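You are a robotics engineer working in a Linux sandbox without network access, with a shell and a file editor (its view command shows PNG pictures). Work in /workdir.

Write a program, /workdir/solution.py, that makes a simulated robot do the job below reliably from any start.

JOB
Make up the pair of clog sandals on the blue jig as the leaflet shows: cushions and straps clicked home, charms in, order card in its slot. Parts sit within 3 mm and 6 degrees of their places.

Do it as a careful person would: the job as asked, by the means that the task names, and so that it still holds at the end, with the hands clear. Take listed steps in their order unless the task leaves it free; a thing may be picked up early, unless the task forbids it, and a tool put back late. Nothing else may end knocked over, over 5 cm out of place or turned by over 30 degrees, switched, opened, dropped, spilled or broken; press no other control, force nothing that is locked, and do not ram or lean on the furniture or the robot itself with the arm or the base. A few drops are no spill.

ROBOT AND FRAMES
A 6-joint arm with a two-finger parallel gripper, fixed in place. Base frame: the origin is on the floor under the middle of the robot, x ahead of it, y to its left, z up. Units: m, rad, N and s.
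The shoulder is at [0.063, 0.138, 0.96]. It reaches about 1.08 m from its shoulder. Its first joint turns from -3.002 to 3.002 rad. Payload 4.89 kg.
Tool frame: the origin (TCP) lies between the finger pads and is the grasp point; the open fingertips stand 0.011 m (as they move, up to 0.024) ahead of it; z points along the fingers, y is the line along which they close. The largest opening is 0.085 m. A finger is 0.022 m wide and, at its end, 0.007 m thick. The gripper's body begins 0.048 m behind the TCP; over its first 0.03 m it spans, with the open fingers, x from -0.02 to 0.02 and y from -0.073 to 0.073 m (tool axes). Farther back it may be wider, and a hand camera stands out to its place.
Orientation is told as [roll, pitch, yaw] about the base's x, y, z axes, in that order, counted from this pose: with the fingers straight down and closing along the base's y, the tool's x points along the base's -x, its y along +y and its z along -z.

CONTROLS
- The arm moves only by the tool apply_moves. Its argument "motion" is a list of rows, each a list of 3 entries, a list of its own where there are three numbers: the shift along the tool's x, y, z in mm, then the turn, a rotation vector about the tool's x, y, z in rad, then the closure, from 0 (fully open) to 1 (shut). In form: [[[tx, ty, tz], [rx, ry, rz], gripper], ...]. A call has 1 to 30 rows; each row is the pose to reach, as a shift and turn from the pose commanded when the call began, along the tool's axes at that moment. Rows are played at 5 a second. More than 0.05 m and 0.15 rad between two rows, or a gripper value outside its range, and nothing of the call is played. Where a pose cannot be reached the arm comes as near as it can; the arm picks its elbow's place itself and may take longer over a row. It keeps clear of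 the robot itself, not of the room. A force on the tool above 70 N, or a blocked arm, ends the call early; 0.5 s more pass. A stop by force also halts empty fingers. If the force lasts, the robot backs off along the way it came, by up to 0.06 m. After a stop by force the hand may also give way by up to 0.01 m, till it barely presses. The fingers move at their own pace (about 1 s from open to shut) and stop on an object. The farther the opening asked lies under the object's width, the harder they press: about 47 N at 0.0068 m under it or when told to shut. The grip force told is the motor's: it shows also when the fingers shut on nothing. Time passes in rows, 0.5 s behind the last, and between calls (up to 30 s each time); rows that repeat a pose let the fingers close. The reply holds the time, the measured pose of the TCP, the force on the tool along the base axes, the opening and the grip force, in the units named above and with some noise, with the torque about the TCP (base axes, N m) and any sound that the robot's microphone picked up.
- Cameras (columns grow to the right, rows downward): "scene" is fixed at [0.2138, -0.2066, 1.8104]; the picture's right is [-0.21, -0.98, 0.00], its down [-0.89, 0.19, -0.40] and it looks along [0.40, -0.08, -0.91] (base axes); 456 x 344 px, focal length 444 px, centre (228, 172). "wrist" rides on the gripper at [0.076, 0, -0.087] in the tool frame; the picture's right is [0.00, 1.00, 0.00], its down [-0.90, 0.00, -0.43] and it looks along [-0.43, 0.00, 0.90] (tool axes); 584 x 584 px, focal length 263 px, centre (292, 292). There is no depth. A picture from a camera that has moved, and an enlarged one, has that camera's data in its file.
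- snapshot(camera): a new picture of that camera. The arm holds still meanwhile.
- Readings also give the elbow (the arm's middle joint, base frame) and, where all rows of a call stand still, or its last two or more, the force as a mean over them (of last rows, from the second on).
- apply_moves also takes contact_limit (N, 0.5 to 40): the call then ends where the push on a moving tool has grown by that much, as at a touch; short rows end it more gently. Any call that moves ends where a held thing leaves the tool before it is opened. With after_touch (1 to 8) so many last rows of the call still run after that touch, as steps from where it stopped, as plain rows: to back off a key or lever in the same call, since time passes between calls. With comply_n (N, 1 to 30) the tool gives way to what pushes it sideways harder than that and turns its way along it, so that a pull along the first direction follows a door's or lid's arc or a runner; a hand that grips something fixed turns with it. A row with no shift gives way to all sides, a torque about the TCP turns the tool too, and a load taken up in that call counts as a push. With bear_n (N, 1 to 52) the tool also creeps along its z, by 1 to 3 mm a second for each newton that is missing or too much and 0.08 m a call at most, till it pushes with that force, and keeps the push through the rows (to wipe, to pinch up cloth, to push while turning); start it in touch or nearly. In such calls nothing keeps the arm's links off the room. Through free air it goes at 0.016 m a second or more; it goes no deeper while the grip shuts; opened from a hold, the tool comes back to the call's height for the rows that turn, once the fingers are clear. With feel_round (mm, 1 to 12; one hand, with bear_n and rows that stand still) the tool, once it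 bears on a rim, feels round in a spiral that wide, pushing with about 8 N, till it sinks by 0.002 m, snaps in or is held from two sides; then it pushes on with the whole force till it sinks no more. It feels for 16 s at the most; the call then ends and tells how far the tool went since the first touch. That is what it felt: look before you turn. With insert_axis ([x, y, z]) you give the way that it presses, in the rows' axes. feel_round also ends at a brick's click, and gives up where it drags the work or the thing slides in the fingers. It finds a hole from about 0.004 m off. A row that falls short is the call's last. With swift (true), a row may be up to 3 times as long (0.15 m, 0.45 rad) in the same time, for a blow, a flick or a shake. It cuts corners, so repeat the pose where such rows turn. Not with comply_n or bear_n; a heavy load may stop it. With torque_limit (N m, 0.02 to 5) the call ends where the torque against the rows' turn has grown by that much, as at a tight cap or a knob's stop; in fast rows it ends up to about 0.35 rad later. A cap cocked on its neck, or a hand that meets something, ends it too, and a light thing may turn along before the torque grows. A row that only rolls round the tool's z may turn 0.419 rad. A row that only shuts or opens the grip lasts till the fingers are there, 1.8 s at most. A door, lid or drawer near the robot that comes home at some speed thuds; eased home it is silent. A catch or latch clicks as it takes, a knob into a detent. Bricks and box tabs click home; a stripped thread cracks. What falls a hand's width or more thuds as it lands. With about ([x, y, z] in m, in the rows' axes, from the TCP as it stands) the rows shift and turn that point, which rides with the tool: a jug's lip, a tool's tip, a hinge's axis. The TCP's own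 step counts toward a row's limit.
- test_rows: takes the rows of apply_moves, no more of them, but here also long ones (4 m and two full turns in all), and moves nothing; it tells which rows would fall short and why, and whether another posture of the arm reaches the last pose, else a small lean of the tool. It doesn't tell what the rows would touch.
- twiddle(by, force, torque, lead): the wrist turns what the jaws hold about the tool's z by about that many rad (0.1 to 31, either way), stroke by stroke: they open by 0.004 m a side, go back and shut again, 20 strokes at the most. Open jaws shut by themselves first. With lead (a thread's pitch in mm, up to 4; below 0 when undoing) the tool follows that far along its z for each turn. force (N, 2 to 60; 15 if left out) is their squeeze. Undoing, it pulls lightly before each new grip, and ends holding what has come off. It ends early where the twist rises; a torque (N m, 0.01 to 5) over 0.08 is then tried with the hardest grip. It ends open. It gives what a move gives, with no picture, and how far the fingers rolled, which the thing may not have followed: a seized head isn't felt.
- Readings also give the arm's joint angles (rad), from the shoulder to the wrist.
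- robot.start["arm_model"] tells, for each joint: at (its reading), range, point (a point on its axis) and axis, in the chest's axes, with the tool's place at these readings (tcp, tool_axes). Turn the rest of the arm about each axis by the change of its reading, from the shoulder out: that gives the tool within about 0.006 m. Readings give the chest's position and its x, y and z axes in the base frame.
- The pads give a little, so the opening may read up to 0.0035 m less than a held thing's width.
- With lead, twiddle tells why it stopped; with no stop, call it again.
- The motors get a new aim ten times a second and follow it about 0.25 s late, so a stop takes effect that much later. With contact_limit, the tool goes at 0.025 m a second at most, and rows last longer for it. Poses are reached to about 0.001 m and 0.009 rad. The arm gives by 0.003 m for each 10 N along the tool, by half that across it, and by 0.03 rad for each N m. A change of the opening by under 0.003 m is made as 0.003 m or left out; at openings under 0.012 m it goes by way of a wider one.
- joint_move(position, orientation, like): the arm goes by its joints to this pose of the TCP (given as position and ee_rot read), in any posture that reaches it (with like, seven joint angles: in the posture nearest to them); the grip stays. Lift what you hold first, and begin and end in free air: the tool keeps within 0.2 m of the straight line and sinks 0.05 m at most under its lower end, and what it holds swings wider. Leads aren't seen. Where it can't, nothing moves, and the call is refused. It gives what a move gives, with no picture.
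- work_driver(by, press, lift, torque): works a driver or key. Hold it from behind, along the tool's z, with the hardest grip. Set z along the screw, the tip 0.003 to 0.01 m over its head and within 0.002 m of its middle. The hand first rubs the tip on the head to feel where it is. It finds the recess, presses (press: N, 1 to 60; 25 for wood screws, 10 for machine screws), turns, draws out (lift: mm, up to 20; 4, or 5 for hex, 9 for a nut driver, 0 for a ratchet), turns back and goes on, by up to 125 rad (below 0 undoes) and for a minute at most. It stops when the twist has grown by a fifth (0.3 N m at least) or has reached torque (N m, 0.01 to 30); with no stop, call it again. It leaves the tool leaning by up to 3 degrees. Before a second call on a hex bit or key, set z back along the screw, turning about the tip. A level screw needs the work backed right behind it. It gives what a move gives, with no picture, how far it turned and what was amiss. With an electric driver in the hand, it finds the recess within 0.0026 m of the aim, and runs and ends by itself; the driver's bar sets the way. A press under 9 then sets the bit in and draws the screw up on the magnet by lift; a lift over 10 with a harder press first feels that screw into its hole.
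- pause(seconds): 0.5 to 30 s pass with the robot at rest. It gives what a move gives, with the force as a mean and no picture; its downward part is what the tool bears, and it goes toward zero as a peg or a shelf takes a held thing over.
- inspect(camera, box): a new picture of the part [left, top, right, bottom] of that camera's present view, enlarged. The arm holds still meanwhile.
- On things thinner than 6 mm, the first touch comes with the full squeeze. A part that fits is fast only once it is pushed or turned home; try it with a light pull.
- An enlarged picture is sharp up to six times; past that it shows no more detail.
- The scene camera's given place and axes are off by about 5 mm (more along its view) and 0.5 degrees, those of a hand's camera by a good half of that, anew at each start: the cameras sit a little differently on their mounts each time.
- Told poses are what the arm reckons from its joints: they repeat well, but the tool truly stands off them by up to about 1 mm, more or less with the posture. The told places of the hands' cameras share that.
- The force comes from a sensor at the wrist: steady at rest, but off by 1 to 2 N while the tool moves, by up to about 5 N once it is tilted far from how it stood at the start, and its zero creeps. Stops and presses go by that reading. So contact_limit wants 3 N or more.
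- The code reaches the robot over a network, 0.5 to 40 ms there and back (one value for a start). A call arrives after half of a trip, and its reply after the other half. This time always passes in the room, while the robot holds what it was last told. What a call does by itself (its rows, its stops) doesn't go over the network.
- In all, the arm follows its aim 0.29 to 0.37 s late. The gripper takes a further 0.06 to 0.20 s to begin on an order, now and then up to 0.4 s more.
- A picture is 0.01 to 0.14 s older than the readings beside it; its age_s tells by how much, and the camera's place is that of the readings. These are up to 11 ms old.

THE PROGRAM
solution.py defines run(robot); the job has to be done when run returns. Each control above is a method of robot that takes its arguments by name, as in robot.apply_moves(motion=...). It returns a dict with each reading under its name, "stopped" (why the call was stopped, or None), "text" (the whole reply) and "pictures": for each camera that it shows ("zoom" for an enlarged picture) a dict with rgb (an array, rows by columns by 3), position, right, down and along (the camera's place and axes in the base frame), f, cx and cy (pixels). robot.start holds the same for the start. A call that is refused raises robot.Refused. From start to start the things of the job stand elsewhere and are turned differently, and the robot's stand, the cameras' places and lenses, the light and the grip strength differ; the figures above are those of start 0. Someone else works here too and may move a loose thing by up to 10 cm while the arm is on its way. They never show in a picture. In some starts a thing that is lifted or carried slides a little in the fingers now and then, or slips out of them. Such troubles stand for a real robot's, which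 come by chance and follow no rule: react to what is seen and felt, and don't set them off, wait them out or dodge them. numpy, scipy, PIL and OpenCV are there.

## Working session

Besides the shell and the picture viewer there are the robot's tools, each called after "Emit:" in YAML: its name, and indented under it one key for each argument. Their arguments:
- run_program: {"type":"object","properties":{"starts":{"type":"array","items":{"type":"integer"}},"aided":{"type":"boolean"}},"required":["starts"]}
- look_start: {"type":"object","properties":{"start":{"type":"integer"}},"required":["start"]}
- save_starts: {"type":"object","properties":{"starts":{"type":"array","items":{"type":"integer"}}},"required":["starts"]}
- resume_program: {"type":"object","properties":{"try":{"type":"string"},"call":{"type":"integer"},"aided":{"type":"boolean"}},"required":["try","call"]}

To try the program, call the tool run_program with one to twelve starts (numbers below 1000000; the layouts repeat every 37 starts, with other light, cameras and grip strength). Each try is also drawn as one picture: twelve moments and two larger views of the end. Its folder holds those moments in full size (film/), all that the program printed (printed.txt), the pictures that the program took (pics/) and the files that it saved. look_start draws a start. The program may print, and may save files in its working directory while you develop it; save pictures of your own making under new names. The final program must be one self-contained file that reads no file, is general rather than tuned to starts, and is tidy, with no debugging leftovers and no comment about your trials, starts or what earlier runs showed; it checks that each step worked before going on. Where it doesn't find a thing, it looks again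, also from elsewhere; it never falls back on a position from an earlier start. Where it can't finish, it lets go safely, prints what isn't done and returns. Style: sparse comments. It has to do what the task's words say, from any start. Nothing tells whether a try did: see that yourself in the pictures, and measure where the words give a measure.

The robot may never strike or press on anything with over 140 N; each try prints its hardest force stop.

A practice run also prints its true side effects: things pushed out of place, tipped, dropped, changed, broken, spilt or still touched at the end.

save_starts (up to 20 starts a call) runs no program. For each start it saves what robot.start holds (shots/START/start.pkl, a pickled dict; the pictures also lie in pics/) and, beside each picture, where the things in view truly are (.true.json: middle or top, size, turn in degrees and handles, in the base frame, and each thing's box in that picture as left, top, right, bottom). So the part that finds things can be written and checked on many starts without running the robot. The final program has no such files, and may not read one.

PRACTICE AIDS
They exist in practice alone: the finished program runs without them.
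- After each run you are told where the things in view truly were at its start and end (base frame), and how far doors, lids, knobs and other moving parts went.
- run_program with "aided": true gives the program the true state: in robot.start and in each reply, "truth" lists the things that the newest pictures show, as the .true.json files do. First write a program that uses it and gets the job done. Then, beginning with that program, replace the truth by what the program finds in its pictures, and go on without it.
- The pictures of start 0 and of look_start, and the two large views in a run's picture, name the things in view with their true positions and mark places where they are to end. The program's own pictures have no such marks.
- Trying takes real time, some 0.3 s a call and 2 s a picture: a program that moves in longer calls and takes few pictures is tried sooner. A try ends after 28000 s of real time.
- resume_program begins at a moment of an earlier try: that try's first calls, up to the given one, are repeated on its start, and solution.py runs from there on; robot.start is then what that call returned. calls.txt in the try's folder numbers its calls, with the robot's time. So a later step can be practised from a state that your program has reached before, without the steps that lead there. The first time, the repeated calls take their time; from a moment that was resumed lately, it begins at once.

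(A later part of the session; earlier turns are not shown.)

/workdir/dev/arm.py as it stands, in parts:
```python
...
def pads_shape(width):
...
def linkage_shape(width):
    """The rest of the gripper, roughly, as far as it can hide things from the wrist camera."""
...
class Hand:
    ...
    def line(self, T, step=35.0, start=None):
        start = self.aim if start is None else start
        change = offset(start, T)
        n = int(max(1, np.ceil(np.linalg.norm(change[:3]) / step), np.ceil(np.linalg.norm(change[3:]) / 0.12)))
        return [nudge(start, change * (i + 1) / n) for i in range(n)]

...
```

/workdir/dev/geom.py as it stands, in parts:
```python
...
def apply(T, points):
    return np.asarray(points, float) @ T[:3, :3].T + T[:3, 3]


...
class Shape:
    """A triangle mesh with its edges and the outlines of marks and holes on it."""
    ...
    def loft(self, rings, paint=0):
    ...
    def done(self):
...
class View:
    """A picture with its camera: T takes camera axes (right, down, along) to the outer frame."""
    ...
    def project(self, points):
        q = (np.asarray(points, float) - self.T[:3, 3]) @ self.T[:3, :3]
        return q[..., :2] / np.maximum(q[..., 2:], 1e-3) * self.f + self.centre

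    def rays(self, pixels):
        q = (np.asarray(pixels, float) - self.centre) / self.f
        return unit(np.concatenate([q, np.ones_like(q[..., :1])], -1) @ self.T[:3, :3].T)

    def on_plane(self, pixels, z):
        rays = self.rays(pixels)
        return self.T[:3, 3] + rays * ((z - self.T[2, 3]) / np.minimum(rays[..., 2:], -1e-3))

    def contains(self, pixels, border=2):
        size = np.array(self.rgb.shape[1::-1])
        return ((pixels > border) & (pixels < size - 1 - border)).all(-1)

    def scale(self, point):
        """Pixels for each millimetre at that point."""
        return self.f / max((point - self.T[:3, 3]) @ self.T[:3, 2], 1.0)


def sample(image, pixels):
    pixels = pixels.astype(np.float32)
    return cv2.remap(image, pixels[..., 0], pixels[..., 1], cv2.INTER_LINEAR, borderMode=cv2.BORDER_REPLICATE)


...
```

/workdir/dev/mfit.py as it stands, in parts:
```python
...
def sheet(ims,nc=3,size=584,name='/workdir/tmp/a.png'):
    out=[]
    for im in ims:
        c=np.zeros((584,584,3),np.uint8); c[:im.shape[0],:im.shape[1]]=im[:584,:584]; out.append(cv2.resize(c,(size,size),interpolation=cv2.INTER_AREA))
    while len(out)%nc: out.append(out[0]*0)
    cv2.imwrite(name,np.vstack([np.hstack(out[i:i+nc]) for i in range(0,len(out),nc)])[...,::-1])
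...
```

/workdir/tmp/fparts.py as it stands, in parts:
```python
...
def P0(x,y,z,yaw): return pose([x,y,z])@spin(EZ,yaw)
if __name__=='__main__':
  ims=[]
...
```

Emit:
run_program:
  starts: [0,1,2,3,4,5,6,7,8,9]
  aided: true

```text
start 0: the program ran to its end; ended at 48 s after 38 calls; force stops 0; side effects: none; picture: runs/010_start0/film.png
truly, at the start (base frame, m): pinned heel tip middle [0.769, 0.044, 0.771], turned -27.0 degrees; clog heel middle [0.812, -0.041, 0.757], turned 130.0 degrees; left clog sole middle [0.757, -0.127, 0.769], turned -45.0 degrees; daisy charm middle [0.904, 0.01, 0.759], turned -153.0 degrees; daisy charm middle [0.853, -0.11, 0.759], turned -14.0 degrees; stud charm middle [0.839, 0.106, 0.759], turned -138.0 degrees; pinned heel tip middle [0.329, -0.414, 0.771], turned -45.0 degrees; clog heel middle [0.392, -0.477, 0.757], turned -45.0 degrees; right clog sole middle [0.484, -0.414, 0.769], turned -45.0 degrees; daisy charm middle [0.29, -0.506, 0.759], turned 131.0 degrees; daisy charm middle [0.571, -0.593, 0.759], turned 121.0 degrees; stud charm middle [0.321, -0.633, 0.749], turned -23.0 degrees; order card middle [0.598, -0.535, 0.774], turned -135.0 degrees; heel cushion middle [0.882, 0.093, 0.752], turned 134.0 degrees; heel cushion middle [0.334, -0.551, 0.753], turned 161.0 degrees; toe strap middle [0.942, -0.119, 0.764], turned -125.0 degrees
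truly, at the end (base frame, m): clog heel middle [0.812, -0.041, 0.757], turned 130.0 degrees; left clog sole middle [0.757, -0.127, 0.769], turned -45.0 degrees; daisy charm middle [0.853, -0.11, 0.759], turned -14.0 degrees; pinned heel tip middle [0.329, -0.414, 0.771], turned -45.0 degrees; clog heel middle [0.392, -0.477, 0.757], turned -45.0 degrees; right clog sole middle [0.484, -0.414, 0.769], turned -45.0 degrees; daisy charm middle [0.29, -0.506, 0.759], turned 131.0 degrees; daisy charm middle [0.571, -0.593, 0.759], turned 121.0 degrees; stud charm middle [0.321, -0.633, 0.749], turned -23.0 degrees; order card middle [0.598, -0.535, 0.774], turned -135.0 degrees; heel cushion middle [0.334, -0.551, 0.753], turned 161.0 degrees; toe strap middle [0.942, -0.119, 0.764], turned -125.0 degrees; toe strap middle [0.455, -0.55, 0.769], turned -45.0 degrees; instep strap middle [0.895, -0.239, 0.761], turned -68.0 degrees; instep strap middle [0.515, -0.649, 0.761], turned -46.0 degrees; clog jig middle [0.636, -0.29, 0.763], turned -135.0 degrees
jig [ 636.5 -290.1  748.6] [  0.     0.   -44.93] res 0.19 mount [-0.81 -0.02  2.06]

start 1: the program ran to its end; ended at 47 s after 38 calls; force stops 0; side effects: none; picture: runs/010_start1/film.png
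truly, at the start (base frame, m): pinned heel tip middle [0.653, 0.009, 0.771], turned 142.0 degrees; clog heel middle [0.713, 0.069, 0.757], turned 129.0 degrees; left clog sole middle [0.615, -0.127, 0.769], turned -45.0 degrees; daisy charm middle [0.774, -0.081, 0.759], turned 174.0 degrees; daisy charm middle [0.941, -0.151, 0.75], turned -36.0 degrees; stud charm middle [0.766, -0.008, 0.759], turned -117.0 degrees; pinned heel tip middle [0.177, -0.431, 0.771], turned -10.0 degrees; clog heel middle [0.251, -0.477, 0.757], turned -45.0 degrees; right clog sole middle [0.332, -0.41, 0.769], turned -45.0 degrees; daisy charm middle [0.173, -0.584, 0.759], turned 163.0 degrees; daisy charm middle [0.193, -0.548, 0.759], turned -50.0 degrees; stud charm middle [0.313, -0.501, 0.759], turned 78.0 degrees; order card middle [0.457, -0.534, 0.774], turned -135.0 degrees; heel cushion middle [0.661, 0.141, 0.751], turned -136.0 degrees; heel cushion middle [0.078, -0.455, 0.753], turned 91.0 degrees; toe strap middle [0.824, -0.237, 0.76], turned -45.0 degrees
truly, at the end (base frame, m): pinned heel tip middle [0.653, 0.009, 0.771], turned 142.0 degrees; clog heel middle [0.713, 0.069, 0.757], turned 129.0 degrees; left clog sole middle [0.615, -0.127, 0.769], turned -45.0 degrees; daisy charm middle [0.774, -0.081, 0.759], turned 174.0 degrees; daisy charm middle [0.941, -0.151, 0.75], turned -36.0 degrees; pinned heel tip middle [0.177, -0.431, 0.771], turned -10.0 degrees; clog heel middle [0.251, -0.477, 0.757], turned -45.0 degrees; right clog sole middle [0.332, -0.41, 0.769], turned -45.0 degrees; daisy charm middle [0.173, -0.584, 0.759], turned 163.0 degrees; daisy charm middle [0.193, -0.548, 0.759], turned -50.0 degrees; stud charm middle [0.313, -0.501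, 0.759], turned 78.0 degrees; order card middle [0.457, -0.534, 0.774], turned -135.0 degrees; heel cushion middle [0.661, 0.141, 0.751], turned -136.0 degrees; heel cushion middle [0.078, -0.455, 0.753], turned 91.0 degrees; toe strap middle [0.824, -0.237, 0.76], turned -45.0 degrees; toe strap middle [0.31, -0.571, 0.764], turned 39.0 degrees
jig [ 494.7 -290.2  748. ] [ -0.     0.   -44.96] res 0.2 mount [ 2.24 -1.18  0.61]

start 2: the program ran to its end; ended at 48 s after 38 calls; force stops 0; side effects: none; picture: runs/010_start2/film.png
truly, at the start (base frame, m): pinned heel tip middle [0.893, 0.005, 0.771], turned -132.0 degrees; clog heel middle [0.921, -0.154, 0.757], turned -146.0 degrees; left clog sole middle [0.757, -0.127, 0.769], turned -45.0 degrees; daisy charm middle [0.849, 0.079, 0.759], turned -53.0 degrees; pinned heel tip middle [0.357, -0.436, 0.771], turned 124.0 degrees; clog heel middle [0.389, -0.53, 0.757], turned -42.0 degrees; right clog sole middle [0.473, -0.41, 0.769], turned -45.0 degrees; daisy charm middle [0.373, -0.639, 0.757], turned -43.0 degrees; daisy charm middle [0.31, -0.518, 0.759], turned 103.0 degrees; stud charm middle [0.233, -0.523, 0.75], turned -156.0 degrees; order card middle [0.598, -0.534, 0.774], turned -135.0 degrees; heel cushion middle [0.832, 0.049, 0.753], turned 149.0 degrees; heel cushion middle [0.251, -0.445, 0.753], turned 84.0 degrees; toe strap middle [0.753, 0.026, 0.764], turned 56.0 degrees; toe strap middle [0.469, -0.693, 0.764], turned -44.0 degrees; instep strap middle [1.056, -0.121, 0.757], turned 13.0 degrees
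truly, at the end (base frame, m): clog heel middle [0.921, -0.154, 0.757], turned -146.0 degrees; left clog sole middle [0.757, -0.127, 0.769], turned -45.0 degrees; daisy charm middle [0.849, 0.079, 0.759], turned -53.0 degrees; pinned heel tip middle [0.357, -0.436, 0.771], turned 124.0 degrees; clog heel middle [0.389, -0.53, 0.757], turned -42.0 degrees; right clog sole middle [0.473, -0.41, 0.769], turned -45.0 degrees; daisy charm middle [0.373, -0.639, 0.757], turned -43.0 degrees; daisy charm middle [0.31, -0.518, 0.759], turned 103.0 degrees; stud charm middle [0.233, -0.523, 0.75], turned -156.0 degrees; order card middle [0.598, -0.534, 0.774], turned -135.0 degrees; heel cushion middle [0.832, 0.049, 0.753], turned 149.0 degrees; heel cushion middle [0.251, -0.445, 0.753], turned 84.0 degrees; toe strap middle [0.753, 0.026, 0.764], turned 56.0 degrees; toe strap middle [0.469, -0.693, 0.764], turned -44.0 degrees; instep strap middle [1.056, -0.121, 0.757], turned 13.0 degrees; instep strap middle [0.525, -0.589, 0.761], turned -14.0 degrees
jig [ 636.3 -289.7  748. ] [  0.     0.   -44.94] res 0.22 mount [3.85 1.45 0.08]

start 3: the program ran to its end; ended at 47 s after 38 calls; force stops 0; side effects: none; picture: runs/010_start3/film.png
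truly, at the start (base frame, m): pinned heel tip middle [0.773, 0.024, 0.771], turned 58.0 degrees; clog heel middle [0.854, -0.091, 0.757], turned 174.0 degrees; left clog sole middle [0.757, -0.127, 0.769], turned -45.0 degrees; daisy charm middle [0.855, -0.279, 0.759], turned 130.0 degrees; pinned heel tip middle [0.288, -0.583, 0.769], turned -83.0 degrees; clog heel middle [0.392, -0.477, 0.757], turned -45.0 degrees; right clog sole middle [0.473, -0.41, 0.769], turned -45.0 degrees; daisy charm middle [0.404, -0.577, 0.759], turned -154.0 degrees; daisy charm middle [0.322, -0.508, 0.759], turned 159.0 degrees; stud charm middle [0.456, -0.65, 0.759], turned -21.0 degrees; order card middle [0.598, -0.534, 0.774], turned -135.0 degrees; heel cushion middle [0.851, 0.056, 0.753], turned -39.0 degrees; heel cushion middle [0.257, -0.453, 0.753], turned -79.0 degrees; toe strap middle [0.979, -0.229, 0.758], turned -45.0 degrees; toe strap middle [0.313, -0.411, 0.764], turned -161.0 degrees; instep strap middle [1.008, -0.095, 0.774], turned -47.0 degrees
truly, at the end (base frame, m): pinned heel tip middle [0.773, 0.024, 0.771], turned 58.0 degrees; clog heel middle [0.854, -0.091, 0.757], turned 174.0 degrees; left clog sole middle [0.757, -0.127, 0.769], turned -45.0 degrees; daisy charm middle [0.855, -0.279, 0.759], turned 130.0 degrees; pinned heel tip middle [0.288, -0.583, 0.769], turned -83.0 degrees; clog heel middle [0.392, -0.477, 0.757], turned -45.0 degrees; right clog sole middle [0.473, -0.41, 0.769], turned -45.0 degrees; daisy charm middle [0.404, -0.577, 0.759], turned -154.0 degrees; daisy charm middle [0.322, -0.508, 0.759], turned 159.0 degrees; stud charm middle [0.456, -0.65, 0.759], turned -21.0 degrees; order card middle [0.598, -0.534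, 0.774], turned -135.0 degrees; heel cushion middle [0.851, 0.056, 0.753], turned -39.0 degrees; heel cushion middle [0.257, -0.453, 0.753], turned -79.0 degrees; toe strap middle [0.979, -0.229, 0.758], turned -45.0 degrees; toe strap middle [0.313, -0.411, 0.764], turned -161.0 degrees; instep strap middle [1.008, -0.095, 0.774], turned -47.0 degrees
jig [ 636.7 -290.3  748.7] [ -0.  -0. -45.] res 0.18 mount [-1.69  1.61 -4.76]

start 4: the program ran to its end; ended at 48 s after 38 calls; force stops 0; side effects: none; picture: runs/010_start4/film.png
truly, at the start (base frame, m): pinned heel tip middle [0.701, -0.01, 0.771], turned 29.0 degrees; clog heel middle [0.613, -0.061, 0.757], turned -105.0 degrees; left clog sole middle [0.58, -0.162, 0.769], turned -45.0 degrees; daisy charm middle [0.712, -0.305, 0.759], turned -6.0 degrees; daisy charm middle [0.696, 0.09, 0.75], turned 137.0 degrees; stud charm middle [0.781, -0.274, 0.75], turned -121.0 degrees; pinned heel tip middle [0.152, -0.449, 0.771], turned -45.0 degrees; clog heel middle [0.215, -0.512, 0.757], turned -45.0 degrees; right clog sole middle [0.313, -0.452, 0.769], turned -55.0 degrees; daisy charm middle [0.126, -0.546, 0.759], turned 115.0 degrees; daisy charm middle [0.098, -0.47, 0.759], turned 43.0 degrees; stud charm middle [0.07, -0.503, 0.759], turned -54.0 degrees; order card middle [0.421, -0.57, 0.774], turned -135.0 degrees; heel cushion middle [0.607, 0.069, 0.753], turned 80.0 degrees; heel cushion middle [0.116, -0.621, 0.75], turned 120.0 degrees; toe strap middle [0.731, -0.179, 0.764], turned 60.0 degrees
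truly, at the end (base frame, m): pinned heel tip middle [0.701, -0.01, 0.771], turned 29.0 degrees; left clog sole middle [0.58, -0.162, 0.769], turned -45.0 degrees; daisy charm middle [0.712, -0.305, 0.759], turned -6.0 degrees; daisy charm middle [0.696, 0.09, 0.75], turned 137.0 degrees; stud charm middle [0.781, -0.274, 0.75], turned -121.0 degrees; pinned heel tip middle [0.152, -0.449, 0.771], turned -45.0 degrees; clog heel middle [0.215, -0.512, 0.757], turned -45.0 degrees; right clog sole middle [0.313, -0.452, 0.769], turned -55.0 degrees; daisy charm middle [0.126, -0.546, 0.759], turned 115.0 degrees; daisy charm middle [0.098, -0.47, 0.759], turned 43.0 degrees; stud charm middle [0.07, -0.503, 0.759], turned -54.0 degrees; order card middle [0.421, -0.57, 0.774], turned -135.0 degrees; heel cushion middle [0.607, 0.069, 0.753], turned 80.0 degrees; heel cushion middle [0.116, -0.621, 0.75], turned 120.0 degrees; toe strap middle [0.731, -0.179, 0.764], turned 60.0 degrees; toe strap middle [0.275, -0.622, 0.764], turned -104.0 degrees
jig [ 459.8 -324.7  748.2] [ -0.  -0. -45.] res 0.2 mount [-0.68  1.71  2.42]

start 5: the program ran to its end; ended at 47 s after 38 calls; force stops 0; side effects: none; picture: runs/010_start5/film.png
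truly, at the start (base frame, m): pinned heel tip middle [0.744, -0.043, 0.769], turned 155.0 degrees; clog heel middle [0.559, -0.081, 0.757], turned -67.0 degrees; left clog sole middle [0.58, -0.233, 0.769], turned -45.0 degrees; daisy charm middle [0.614, 0.028, 0.748], turned -22.0 degrees; daisy charm middle [0.871, -0.236, 0.759], turned -137.0 degrees; stud charm middle [0.722, -0.121, 0.759], turned -17.0 degrees; pinned heel tip middle [0.212, -0.6, 0.771], turned -35.0 degrees; clog heel middle [0.098, -0.676, 0.754], turned 57.0 degrees; right clog sole middle [0.297, -0.516, 0.769], turned -45.0 degrees; daisy charm middle [0.081, -0.537, 0.759], turned 37.0 degrees; stud charm middle [0.166, -0.486, 0.759], turned 104.0 degrees; order card middle [0.421, -0.641, 0.774], turned -135.0 degrees; heel cushion middle [0.613, -0.007, 0.753], turned -140.0 degrees; heel cushion middle [0.036, -0.597, 0.753], turned 8.0 degrees; toe strap middle [0.687, -0.154, 0.764], turned -130.0 degrees; toe strap middle [0.244, -0.747, 0.769], turned -40.0 degrees
truly, at the end (base frame, m): pinned heel tip middle [0.744, -0.043, 0.769], turned 155.0 degrees; clog heel middle [0.559, -0.081, 0.757], turned -67.0 degrees; left clog sole middle [0.58, -0.233, 0.769], turned -45.0 degrees; daisy charm middle [0.614, 0.028, 0.748], turned -22.0 degrees; daisy charm middle [0.871, -0.236, 0.759], turned -137.0 degrees; stud charm middle [0.722, -0.121, 0.759], turned -17.0 degrees; pinned heel tip middle [0.212, -0.6, 0.771], turned -35.0 degrees; clog heel middle [0.098, -0.676, 0.754], turned 57.0 degrees; right clog sole middle [0.297, -0.516, 0.769], turned -45.0 degrees; daisy charm middle [0.081, -0.537, 0.759], turned 37.0 degrees; stud charm middle [0.166, -0.486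, 0.759], turned 104.0 degrees; order card middle [0.421, -0.641, 0.774], turned -135.0 degrees; heel cushion middle [0.613, -0.007, 0.753], turned -140.0 degrees; heel cushion middle [0.036, -0.597, 0.753], turned 8.0 degrees; toe strap middle [0.687, -0.154, 0.764], turned -130.0 degrees; toe strap middle [0.244, -0.747, 0.769], turned -40.0 degrees
jig [ 459.4 -396.1  748.2] [  0.    -0.   -45.05] res 0.23 mount [-2.6  -1.09  0.59]

start 6: the program ran to its end; ended at 47 s after 38 calls; force stops 0; side effects: none; picture: runs/010_start6/film.png
truly, at the start (base frame, m): pinned heel tip middle [0.583, -0.018, 0.771], turned -45.0 degrees; clog heel middle [0.711, -0.013, 0.757], turned 82.0 degrees; left clog sole middle [0.58, -0.162, 0.769], turned -45.0 degrees; daisy charm middle [0.435, -0.079, 0.75], turned 70.0 degrees; daisy charm middle [0.797, -0.141, 0.759], turned 68.0 degrees; stud charm middle [0.73, -0.154, 0.759], turned -47.0 degrees; pinned heel tip middle [0.127, -0.449, 0.771], turned -157.0 degrees; clog heel middle [0.215, -0.513, 0.757], turned -45.0 degrees; right clog sole middle [0.297, -0.446, 0.769], turned -45.0 degrees; daisy charm middle [0.098, -0.56, 0.759], turned 100.0 degrees; order card middle [0.421, -0.57, 0.774], turned -135.0 degrees; heel cushion middle [0.596, 0.07, 0.753], turned 59.0 degrees; heel cushion middle [0.145, -0.558, 0.753], turned -68.0 degrees; toe strap middle [0.681, -0.126, 0.764], turned -32.0 degrees; toe strap middle [0.255, -0.595, 0.764], turned -178.0 degrees; instep strap middle [0.766, -0.231, 0.761], turned 158.0 degrees
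truly, at the end (base frame, m): pinned heel tip middle [0.583, -0.018, 0.771], turned -45.0 degrees; clog heel middle [0.711, -0.013, 0.757], turned 82.0 degrees; left clog sole middle [0.58, -0.162, 0.769], turned -45.0 degrees; daisy charm middle [0.435, -0.079, 0.75], turned 70.0 degrees; daisy charm middle [0.797, -0.141, 0.759], turned 68.0 degrees; stud charm middle [0.73, -0.154, 0.759], turned -47.0 degrees; pinned heel tip middle [0.127, -0.449, 0.771], turned -157.0 degrees; clog heel middle [0.215, -0.513, 0.757], turned -45.0 degrees; right clog sole middle [0.297, -0.446, 0.769], turned -45.0 degrees; daisy charm middle [0.202, -0.679, 0.757], turned -179.0 degrees; daisy charm middle [0.098, -0.56, 0.759], turned 100.0 degrees; stud charm middle [0.385, -0.638, 0.759], turned 169.0 degrees; order card middle [0.421, -0.57, 0.774], turned -135.0 degrees; heel cushion middle [0.596, 0.07, 0.753], turned 59.0 degrees; heel cushion middle [0.145, -0.558, 0.753], turned -68.0 degrees; toe strap middle [0.681, -0.126, 0.764], turned -32.0 degrees
jig [ 459.8 -325.8  748.2] [ -0.    -0.   -45.05] res 0.18 mount [3.05 1.33 1.07]

start 7: the program ran to its end; ended at 50 s after 38 calls; force stops 0; side effects: none; picture: runs/010_start7/film.png
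truly, at the start (base frame, m): pinned heel tip middle [0.833, 0.081, 0.769], turned 134.0 degrees; clog heel middle [0.928, -0.201, 0.754], turned 49.0 degrees; left clog sole middle [0.694, -0.156, 0.769], turned -40.0 degrees; daisy charm middle [0.656, 0.03, 0.759], turned -151.0 degrees; daisy charm middle [0.84, 0.004, 0.759], turned 98.0 degrees; pinned heel tip middle [0.233, -0.445, 0.771], turned -151.0 degrees; clog heel middle [0.339, -0.507, 0.757], turned -47.0 degrees; right clog sole middle [0.403, -0.41, 0.769], turned -45.0 degrees; daisy charm middle [0.282, -0.627, 0.759], turned -41.0 degrees; daisy charm middle [0.416, -0.691, 0.759], turned 6.0 degrees; stud charm middle [0.465, -0.635, 0.759], turned 85.0 degrees; order card middle [0.527, -0.534, 0.774], turned -135.0 degrees; heel cushion middle [0.776, -0.028, 0.753], turned -159.0 degrees; heel cushion middle [0.192, -0.523, 0.753], turned -29.0 degrees; toe strap middle [0.883, -0.131, 0.764], turned 102.0 degrees; toe strap middle [0.384, -0.549, 0.769], turned -45.0 degrees
truly, at the end (base frame, m): pinned heel tip middle [0.833, 0.081, 0.769], turned 134.0 degrees; clog heel middle [0.928, -0.201, 0.754], turned 49.0 degrees; left clog sole middle [0.694, -0.156, 0.769], turned -40.0 degrees; daisy charm middle [0.656, 0.03, 0.759], turned -151.0 degrees; daisy charm middle [0.84, 0.004, 0.759], turned 98.0 degrees; pinned heel tip middle [0.233, -0.445, 0.771], turned -151.0 degrees; clog heel middle [0.339, -0.507, 0.757], turned -47.0 degrees; right clog sole middle [0.403, -0.41, 0.769], turned -45.0 degrees; daisy charm middle [0.282, -0.627, 0.759], turned -41.0 degrees; daisy charm middle [0.416, -0.691, 0.759], turned 6.0 degrees; order card middle [0.527, -0.534, 0.774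], turned -135.0 degrees; heel cushion middle [0.776, -0.028, 0.753], turned -159.0 degrees; heel cushion middle [0.192, -0.523, 0.753], turned -29.0 degrees; toe strap middle [0.883, -0.131, 0.764], turned 102.0 degrees; toe strap middle [0.384, -0.549, 0.769], turned -45.0 degrees; instep strap middle [0.959, -0.037, 0.755], turned 45.0 degrees
jig [ 565.6 -289.5  749. ] [ -0.    -0.   -44.96] res 0.2 mount [ 3.36  0.53 -1.74]

start 8: the program ran to its end; ended at 48 s after 38 calls; force stops 0; side effects: none; picture: runs/010_start8/film.png
truly, at the start (base frame, m): pinned heel tip middle [0.571, 0.014, 0.771], turned -146.0 degrees; clog heel middle [0.697, -0.086, 0.757], turned 104.0 degrees; left clog sole middle [0.58, -0.162, 0.769], turned -45.0 degrees; daisy charm middle [0.708, 0.04, 0.759], turned 59.0 degrees; daisy charm middle [0.663, 0.081, 0.759], turned -17.0 degrees; stud charm middle [0.613, -0.032, 0.759], turned 114.0 degrees; pinned heel tip middle [0.169, -0.57, 0.771], turned -37.0 degrees; clog heel middle [0.394, -0.667, 0.754], turned -164.0 degrees; right clog sole middle [0.297, -0.446, 0.769], turned -45.0 degrees; daisy charm middle [0.105, -0.503, 0.759], turned 60.0 degrees; daisy charm middle [0.246, -0.494, 0.759], turned -65.0 degrees; stud charm middle [0.184, -0.757, 0.748], turned -119.0 degrees; order card middle [0.421, -0.57, 0.774], turned -135.0 degrees; heel cushion middle [0.651, 0.049, 0.753], turned -45.0 degrees; heel cushion middle [0.047, -0.548, 0.751], turned 125.0 degrees; toe strap middle [0.711, -0.286, 0.764], turned 97.0 degrees
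truly, at the end (base frame, m): clog heel middle [0.697, -0.086, 0.757], turned 104.0 degrees; left clog sole middle [0.58, -0.162, 0.769], turned -45.0 degrees; daisy charm middle [0.708, 0.04, 0.759], turned 59.0 degrees; daisy charm middle [0.663, 0.081, 0.759], turned -17.0 degrees; pinned heel tip middle [0.169, -0.57, 0.771], turned -37.0 degrees; clog heel middle [0.394, -0.667, 0.754], turned -164.0 degrees; right clog sole middle [0.297, -0.446, 0.769], turned -45.0 degrees; daisy charm middle [0.105, -0.503, 0.759], turned 60.0 degrees; daisy charm middle [0.246, -0.494, 0.759], turned -65.0 degrees; stud charm middle [0.184, -0.757, 0.748], turned -119.0 degrees; order card middle [0.421, -0.57, 0.774], turned -135.0 degrees; heel cushion middle [0.651, 0.049, 0.753], turned -45.0 degrees; heel cushion middle [0.047, -0.548, 0.751], turned 125.0 degrees; toe strap middle [0.711, -0.286, 0.764], turned 97.0 degrees; toe strap middle [0.329, -0.592, 0.764], turned -115.0 degrees; instep strap middle [0.812, -0.234, 0.761], turned -50.0 degrees
jig [ 459.3 -325.3  747.6] [ -0.    -0.   -44.97] res 0.21 mount [ 0.94  1.71 -3.66]

start 9: the program ran to its end; ended at 50 s after 40 calls; force stops 0; side effects: none; picture: runs/010_start9/film.png
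truly, at the start (base frame, m): pinned heel tip middle [0.605, 0.125, 0.771], turned 149.0 degrees; clog heel middle [0.744, 0.093, 0.757], turned -26.0 degrees; left clog sole middle [0.615, -0.056, 0.769], turned -45.0 degrees; daisy charm middle [0.754, -0.141, 0.759], turned 50.0 degrees; daisy charm middle [0.891, -0.098, 0.75], turned 170.0 degrees; stud charm middle [0.692, 0.049, 0.759], turned -54.0 degrees; pinned heel tip middle [0.147, -0.516, 0.769], turned -124.0 degrees; clog heel middle [0.269, -0.416, 0.757], turned 69.0 degrees; right clog sole middle [0.332, -0.34, 0.769], turned -45.0 degrees; order card middle [0.457, -0.464, 0.774], turned -135.0 degrees; heel cushion middle [0.661, 0.194, 0.753], turned -65.0 degrees; heel cushion middle [0.143, -0.368, 0.753], turned 62.0 degrees; toe strap middle [0.858, -0.005, 0.769], turned -47.0 degrees; toe strap middle [0.219, -0.479, 0.764], turned -99.0 degrees; instep strap middle [0.884, -0.039, 0.761], turned -71.0 degrees; instep strap middle [0.362, -0.568, 0.761], turned -87.0 degrees
truly, at the end (base frame, m): pinned heel tip middle [0.605, 0.125, 0.771], turned 149.0 degrees; clog heel middle [0.744, 0.093, 0.757], turned -26.0 degrees; left clog sole middle [0.615, -0.056, 0.769], turned -45.0 degrees; daisy charm middle [0.754, -0.141, 0.759], turned 50.0 degrees; daisy charm middle [0.891, -0.098, 0.75], turned 170.0 degrees; stud charm middle [0.692, 0.049, 0.759], turned -54.0 degrees; pinned heel tip middle [0.147, -0.516, 0.769], turned -124.0 degrees; clog heel middle [0.269, -0.416, 0.757], turned 69.0 degrees; right clog sole middle [0.332, -0.34, 0.769], turned -45.0 degrees; daisy charm middle [0.423, -0.53, 0.759], turned -124.0 degrees; order card middle [0.457, -0.464,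 0.774], turned -135.0 degrees; heel cushion middle [0.661, 0.194, 0.753], turned -65.0 degrees; heel cushion middle [0.143, -0.368, 0.753], turned 62.0 degrees; toe strap middle [0.858, -0.005, 0.769], turned -47.0 degrees; toe strap middle [0.219, -0.479, 0.764], turned -99.0 degrees; instep strap middle [0.884, -0.039, 0.761], turned -71.0 degrees
jig [ 495.5 -219.1  748.4] [  0.     0.   -44.89] res 0.22 mount [-1.49  2.44  0.24]
```

```bash
cd /workdir; cat > dev/data.py <<'E'
import sys,pickle,glob; sys.path.insert(0,'/workdir/dev')
from mfit import *
from arm import *
def load(s):
    f=sorted(glob.glob(f'/workdir/runs/01[0-9]_start{s}/data.pkl'))[0]
    base,mount,shoulder,out=pickle.load(open(f,'rb'))
    views=[];truth=[]
    for n,d,t in out:
        v=View(d,d['T']); v.name=n; v.tool=d['tool']; v.blockers=[(pads_shape(85.2),v.tool),(linkage_shape(85.2),v.tool)]; views.append(v)
        for o in t or []:
            c=apply(base,np.array(o['centre'])*1000)
            if not any(n2==o['name'] and np.linalg.norm(c-c2)<8 for n2,c2,_ in truth): truth.append((o['name'],c,o))
    return views,truth,base,shoulder
E
python3 - <<'E'
import sys; sys.path.insert(0,'/workdir/dev')
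from data import *
ims=[]
for s in (1,3,5,8):
    V,t,b,sh=load(s); print(s,len(t),V[1].rgb.shape,V[1].f,[round(v.scale(np.array([0,0,0.]))) for v in V[:1]])
    ims+=[V[i].rgb for i in (2,3,6,9)]
sheet(ims,4,440)
E
```

```text
1 16 (584, 584, 3) 474.6 [1]
3 16 (584, 584, 3) 485.0 [1]
5 16 (584, 584, 3) 476.0 [1]
8 16 (584, 584, 3) 482.0 [1]
```

View /workdir/tmp/a.png

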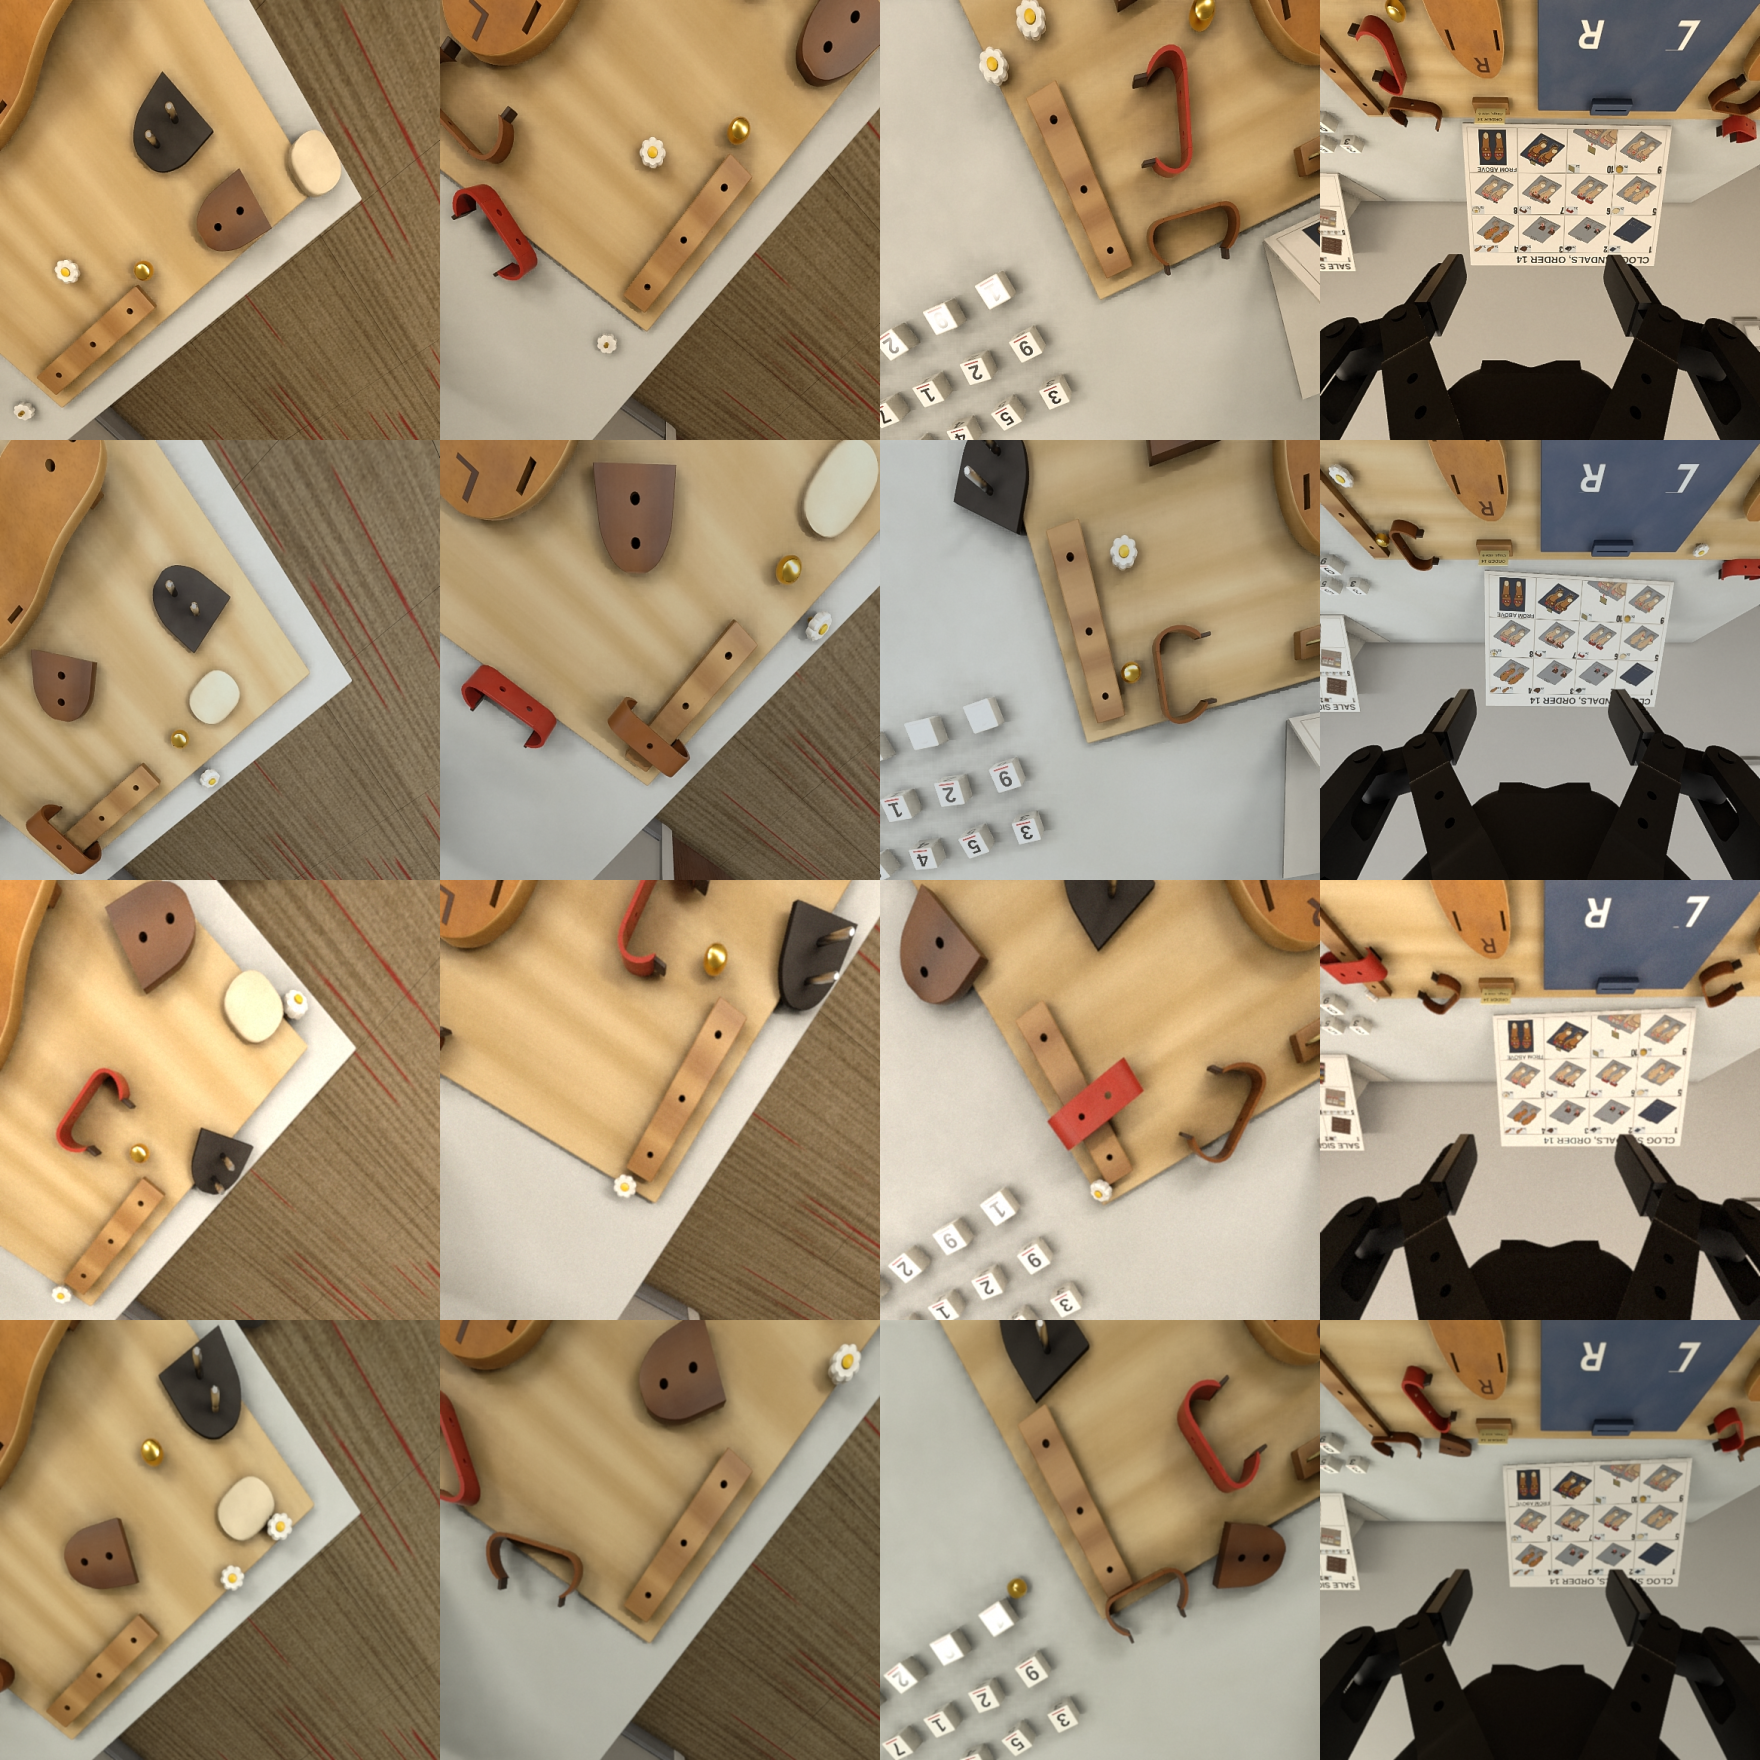

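```bash
cd /workdir; cat > tmp/mos.py <<'E'
import sys; sys.path.insert(0,'/workdir/dev')
from data import *
def mosaic(V,z,res=1.3,x0=-260,x1=330,y0=-640,y1=560):
    X,Y=np.meshgrid(np.arange(x1,x0,-1/res),np.arange(y1,y0,-1/res),indexing='ij'); P=np.stack([X,Y,X*0+z],-1)
    best=np.full(X.shape,1e9); out=np.zeros(X.shape+(3,),np.uint8)
    for v in V[:9]:
        px=v.project(P); d=np.linalg.norm(px-v.centre*0-292,axis=-1); d[~v.contains(px)]=2e9
        m=d<best; out[m]=sample(v.rgb,px)[m]; best[m]=d[m]
    return out
if __name__=='__main__':
    M=[mosaic(load(s)[0],0) for s in range(10)]
    med=np.median(M,0).astype(np.uint8); mean=np.mean(M,0).astype(np.uint8)
    for im in (med,mean):
        for y in range(-600,560,100): cv2.line(im,(int((560-y)*1.3),0),(int((560-y)*1.3),12),(0,255,0)); cv2.putText(im,str(y),(int((560-y)*1.3),24),0,.4,(0,255,0))
        for x in range(-200,330,100): cv2.line(im,(0,int((330-x)*1.3)),(12,int((330-x)*1.3)),(0,255,0)); cv2.putText(im,str(x),(14,int((330-x)*1.3)),0,.4,(0,255,0))
    cv2.imwrite('tmp/a.png',np.vstack([mean])[...,::-1])
E
python3 tmp/mos.py
```

```text
(no output)
```

View /workdir/tmp/a.png

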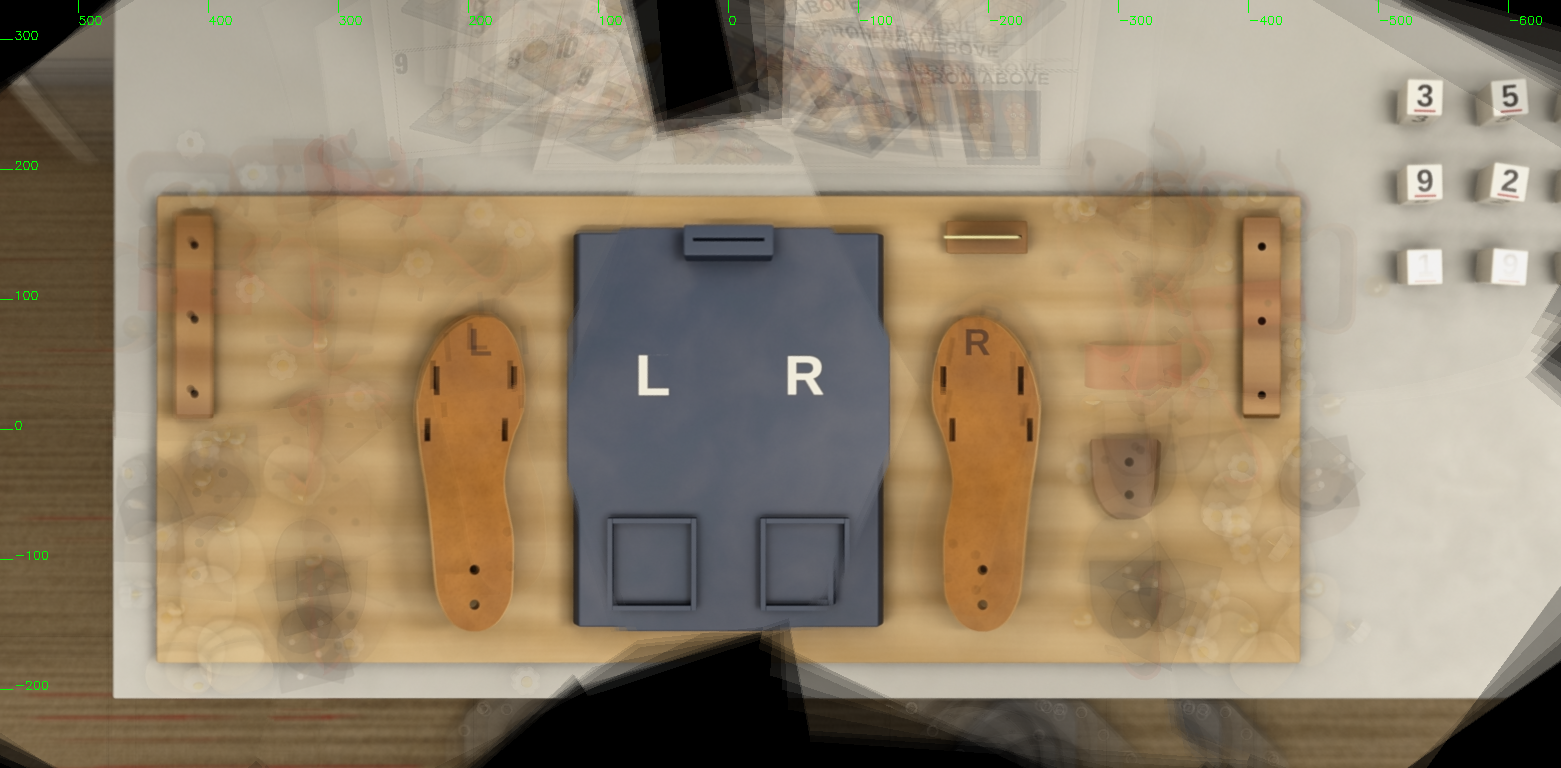

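```bash
cd /workdir; python3 - <<'E'
import sys; sys.path.insert(0,'/workdir/dev')
from data import *
V,t,b,sh=load(1)
sheet([V[i].rgb for i in (9,10,5)],3,584)
for i in (9,10,5): print(V[i].T[:3,3].round(1),V[i].f)
E
```

```text
[-115.  -117.7  304.3] 263.3
[-115.6  121.8  304.4] 263.3
[ 119.7 -238.1  379.1] 476.0
```

View /workdir/tmp/a.png

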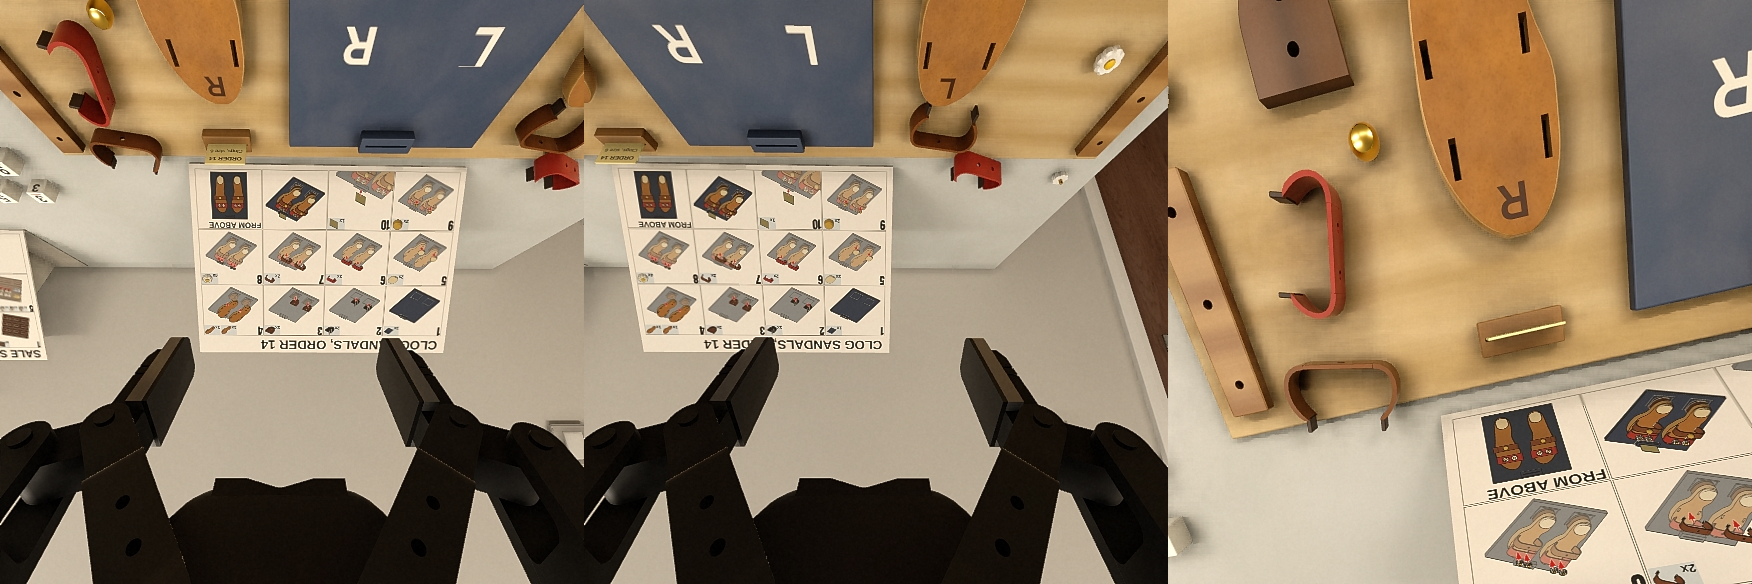

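```bash
cd /workdir; python3 - <<'E'
import sys; sys.path.insert(0,'/workdir/dev')
from data import *
V,t,b,sh=load(1)
def tri(obs):
    A=np.zeros((3,3));c=np.zeros(3)
    for v,px in obs:
        r=v.rays(np.array(px,float)); M=np.eye(3)-np.outer(r,r); A+=M; c+=M@v.T[:3,3]
    return np.linalg.solve(A,c)
for a,b in(((189,164),(613-584,164)),((468,166),(893-584,166)),((199,352),(643-584,352)),((443,353),(889-584,353))):
    print(tri([(V[9],a),(V[10],b)]).round(1))
print(V[5].on_plane(np.array([1441-1168,417.]),-9))
# fit leaflet on every start
def build(p):
    lo,hi=np.array([p['x0'],p['z0']]),np.array([p['x1'],p['z1']])
    return Shape().loft([[(lo[0],y,lo[1]),(hi[0],y,hi[1]),(hi[0]+1,y,hi[1]-1),(lo[0]+1,y,lo[1]-1)] for y in(p['y0'],p['y1'])]).done()
from vision import *
for s in range(10):
    V=load(s)[0]
    S=build(dict(x0=200,z0=-7,x1=385,z1=215,y0=-255,y1=150))
E
```

```text
[ 198.7 -270.2   -2.4]
[198.8 149.3  -2.4]
[ 347.4 -273.7  258.5]
[350.6 148.  258.4]
[ 198.75449474 -271.28105516   -9.        ]
```

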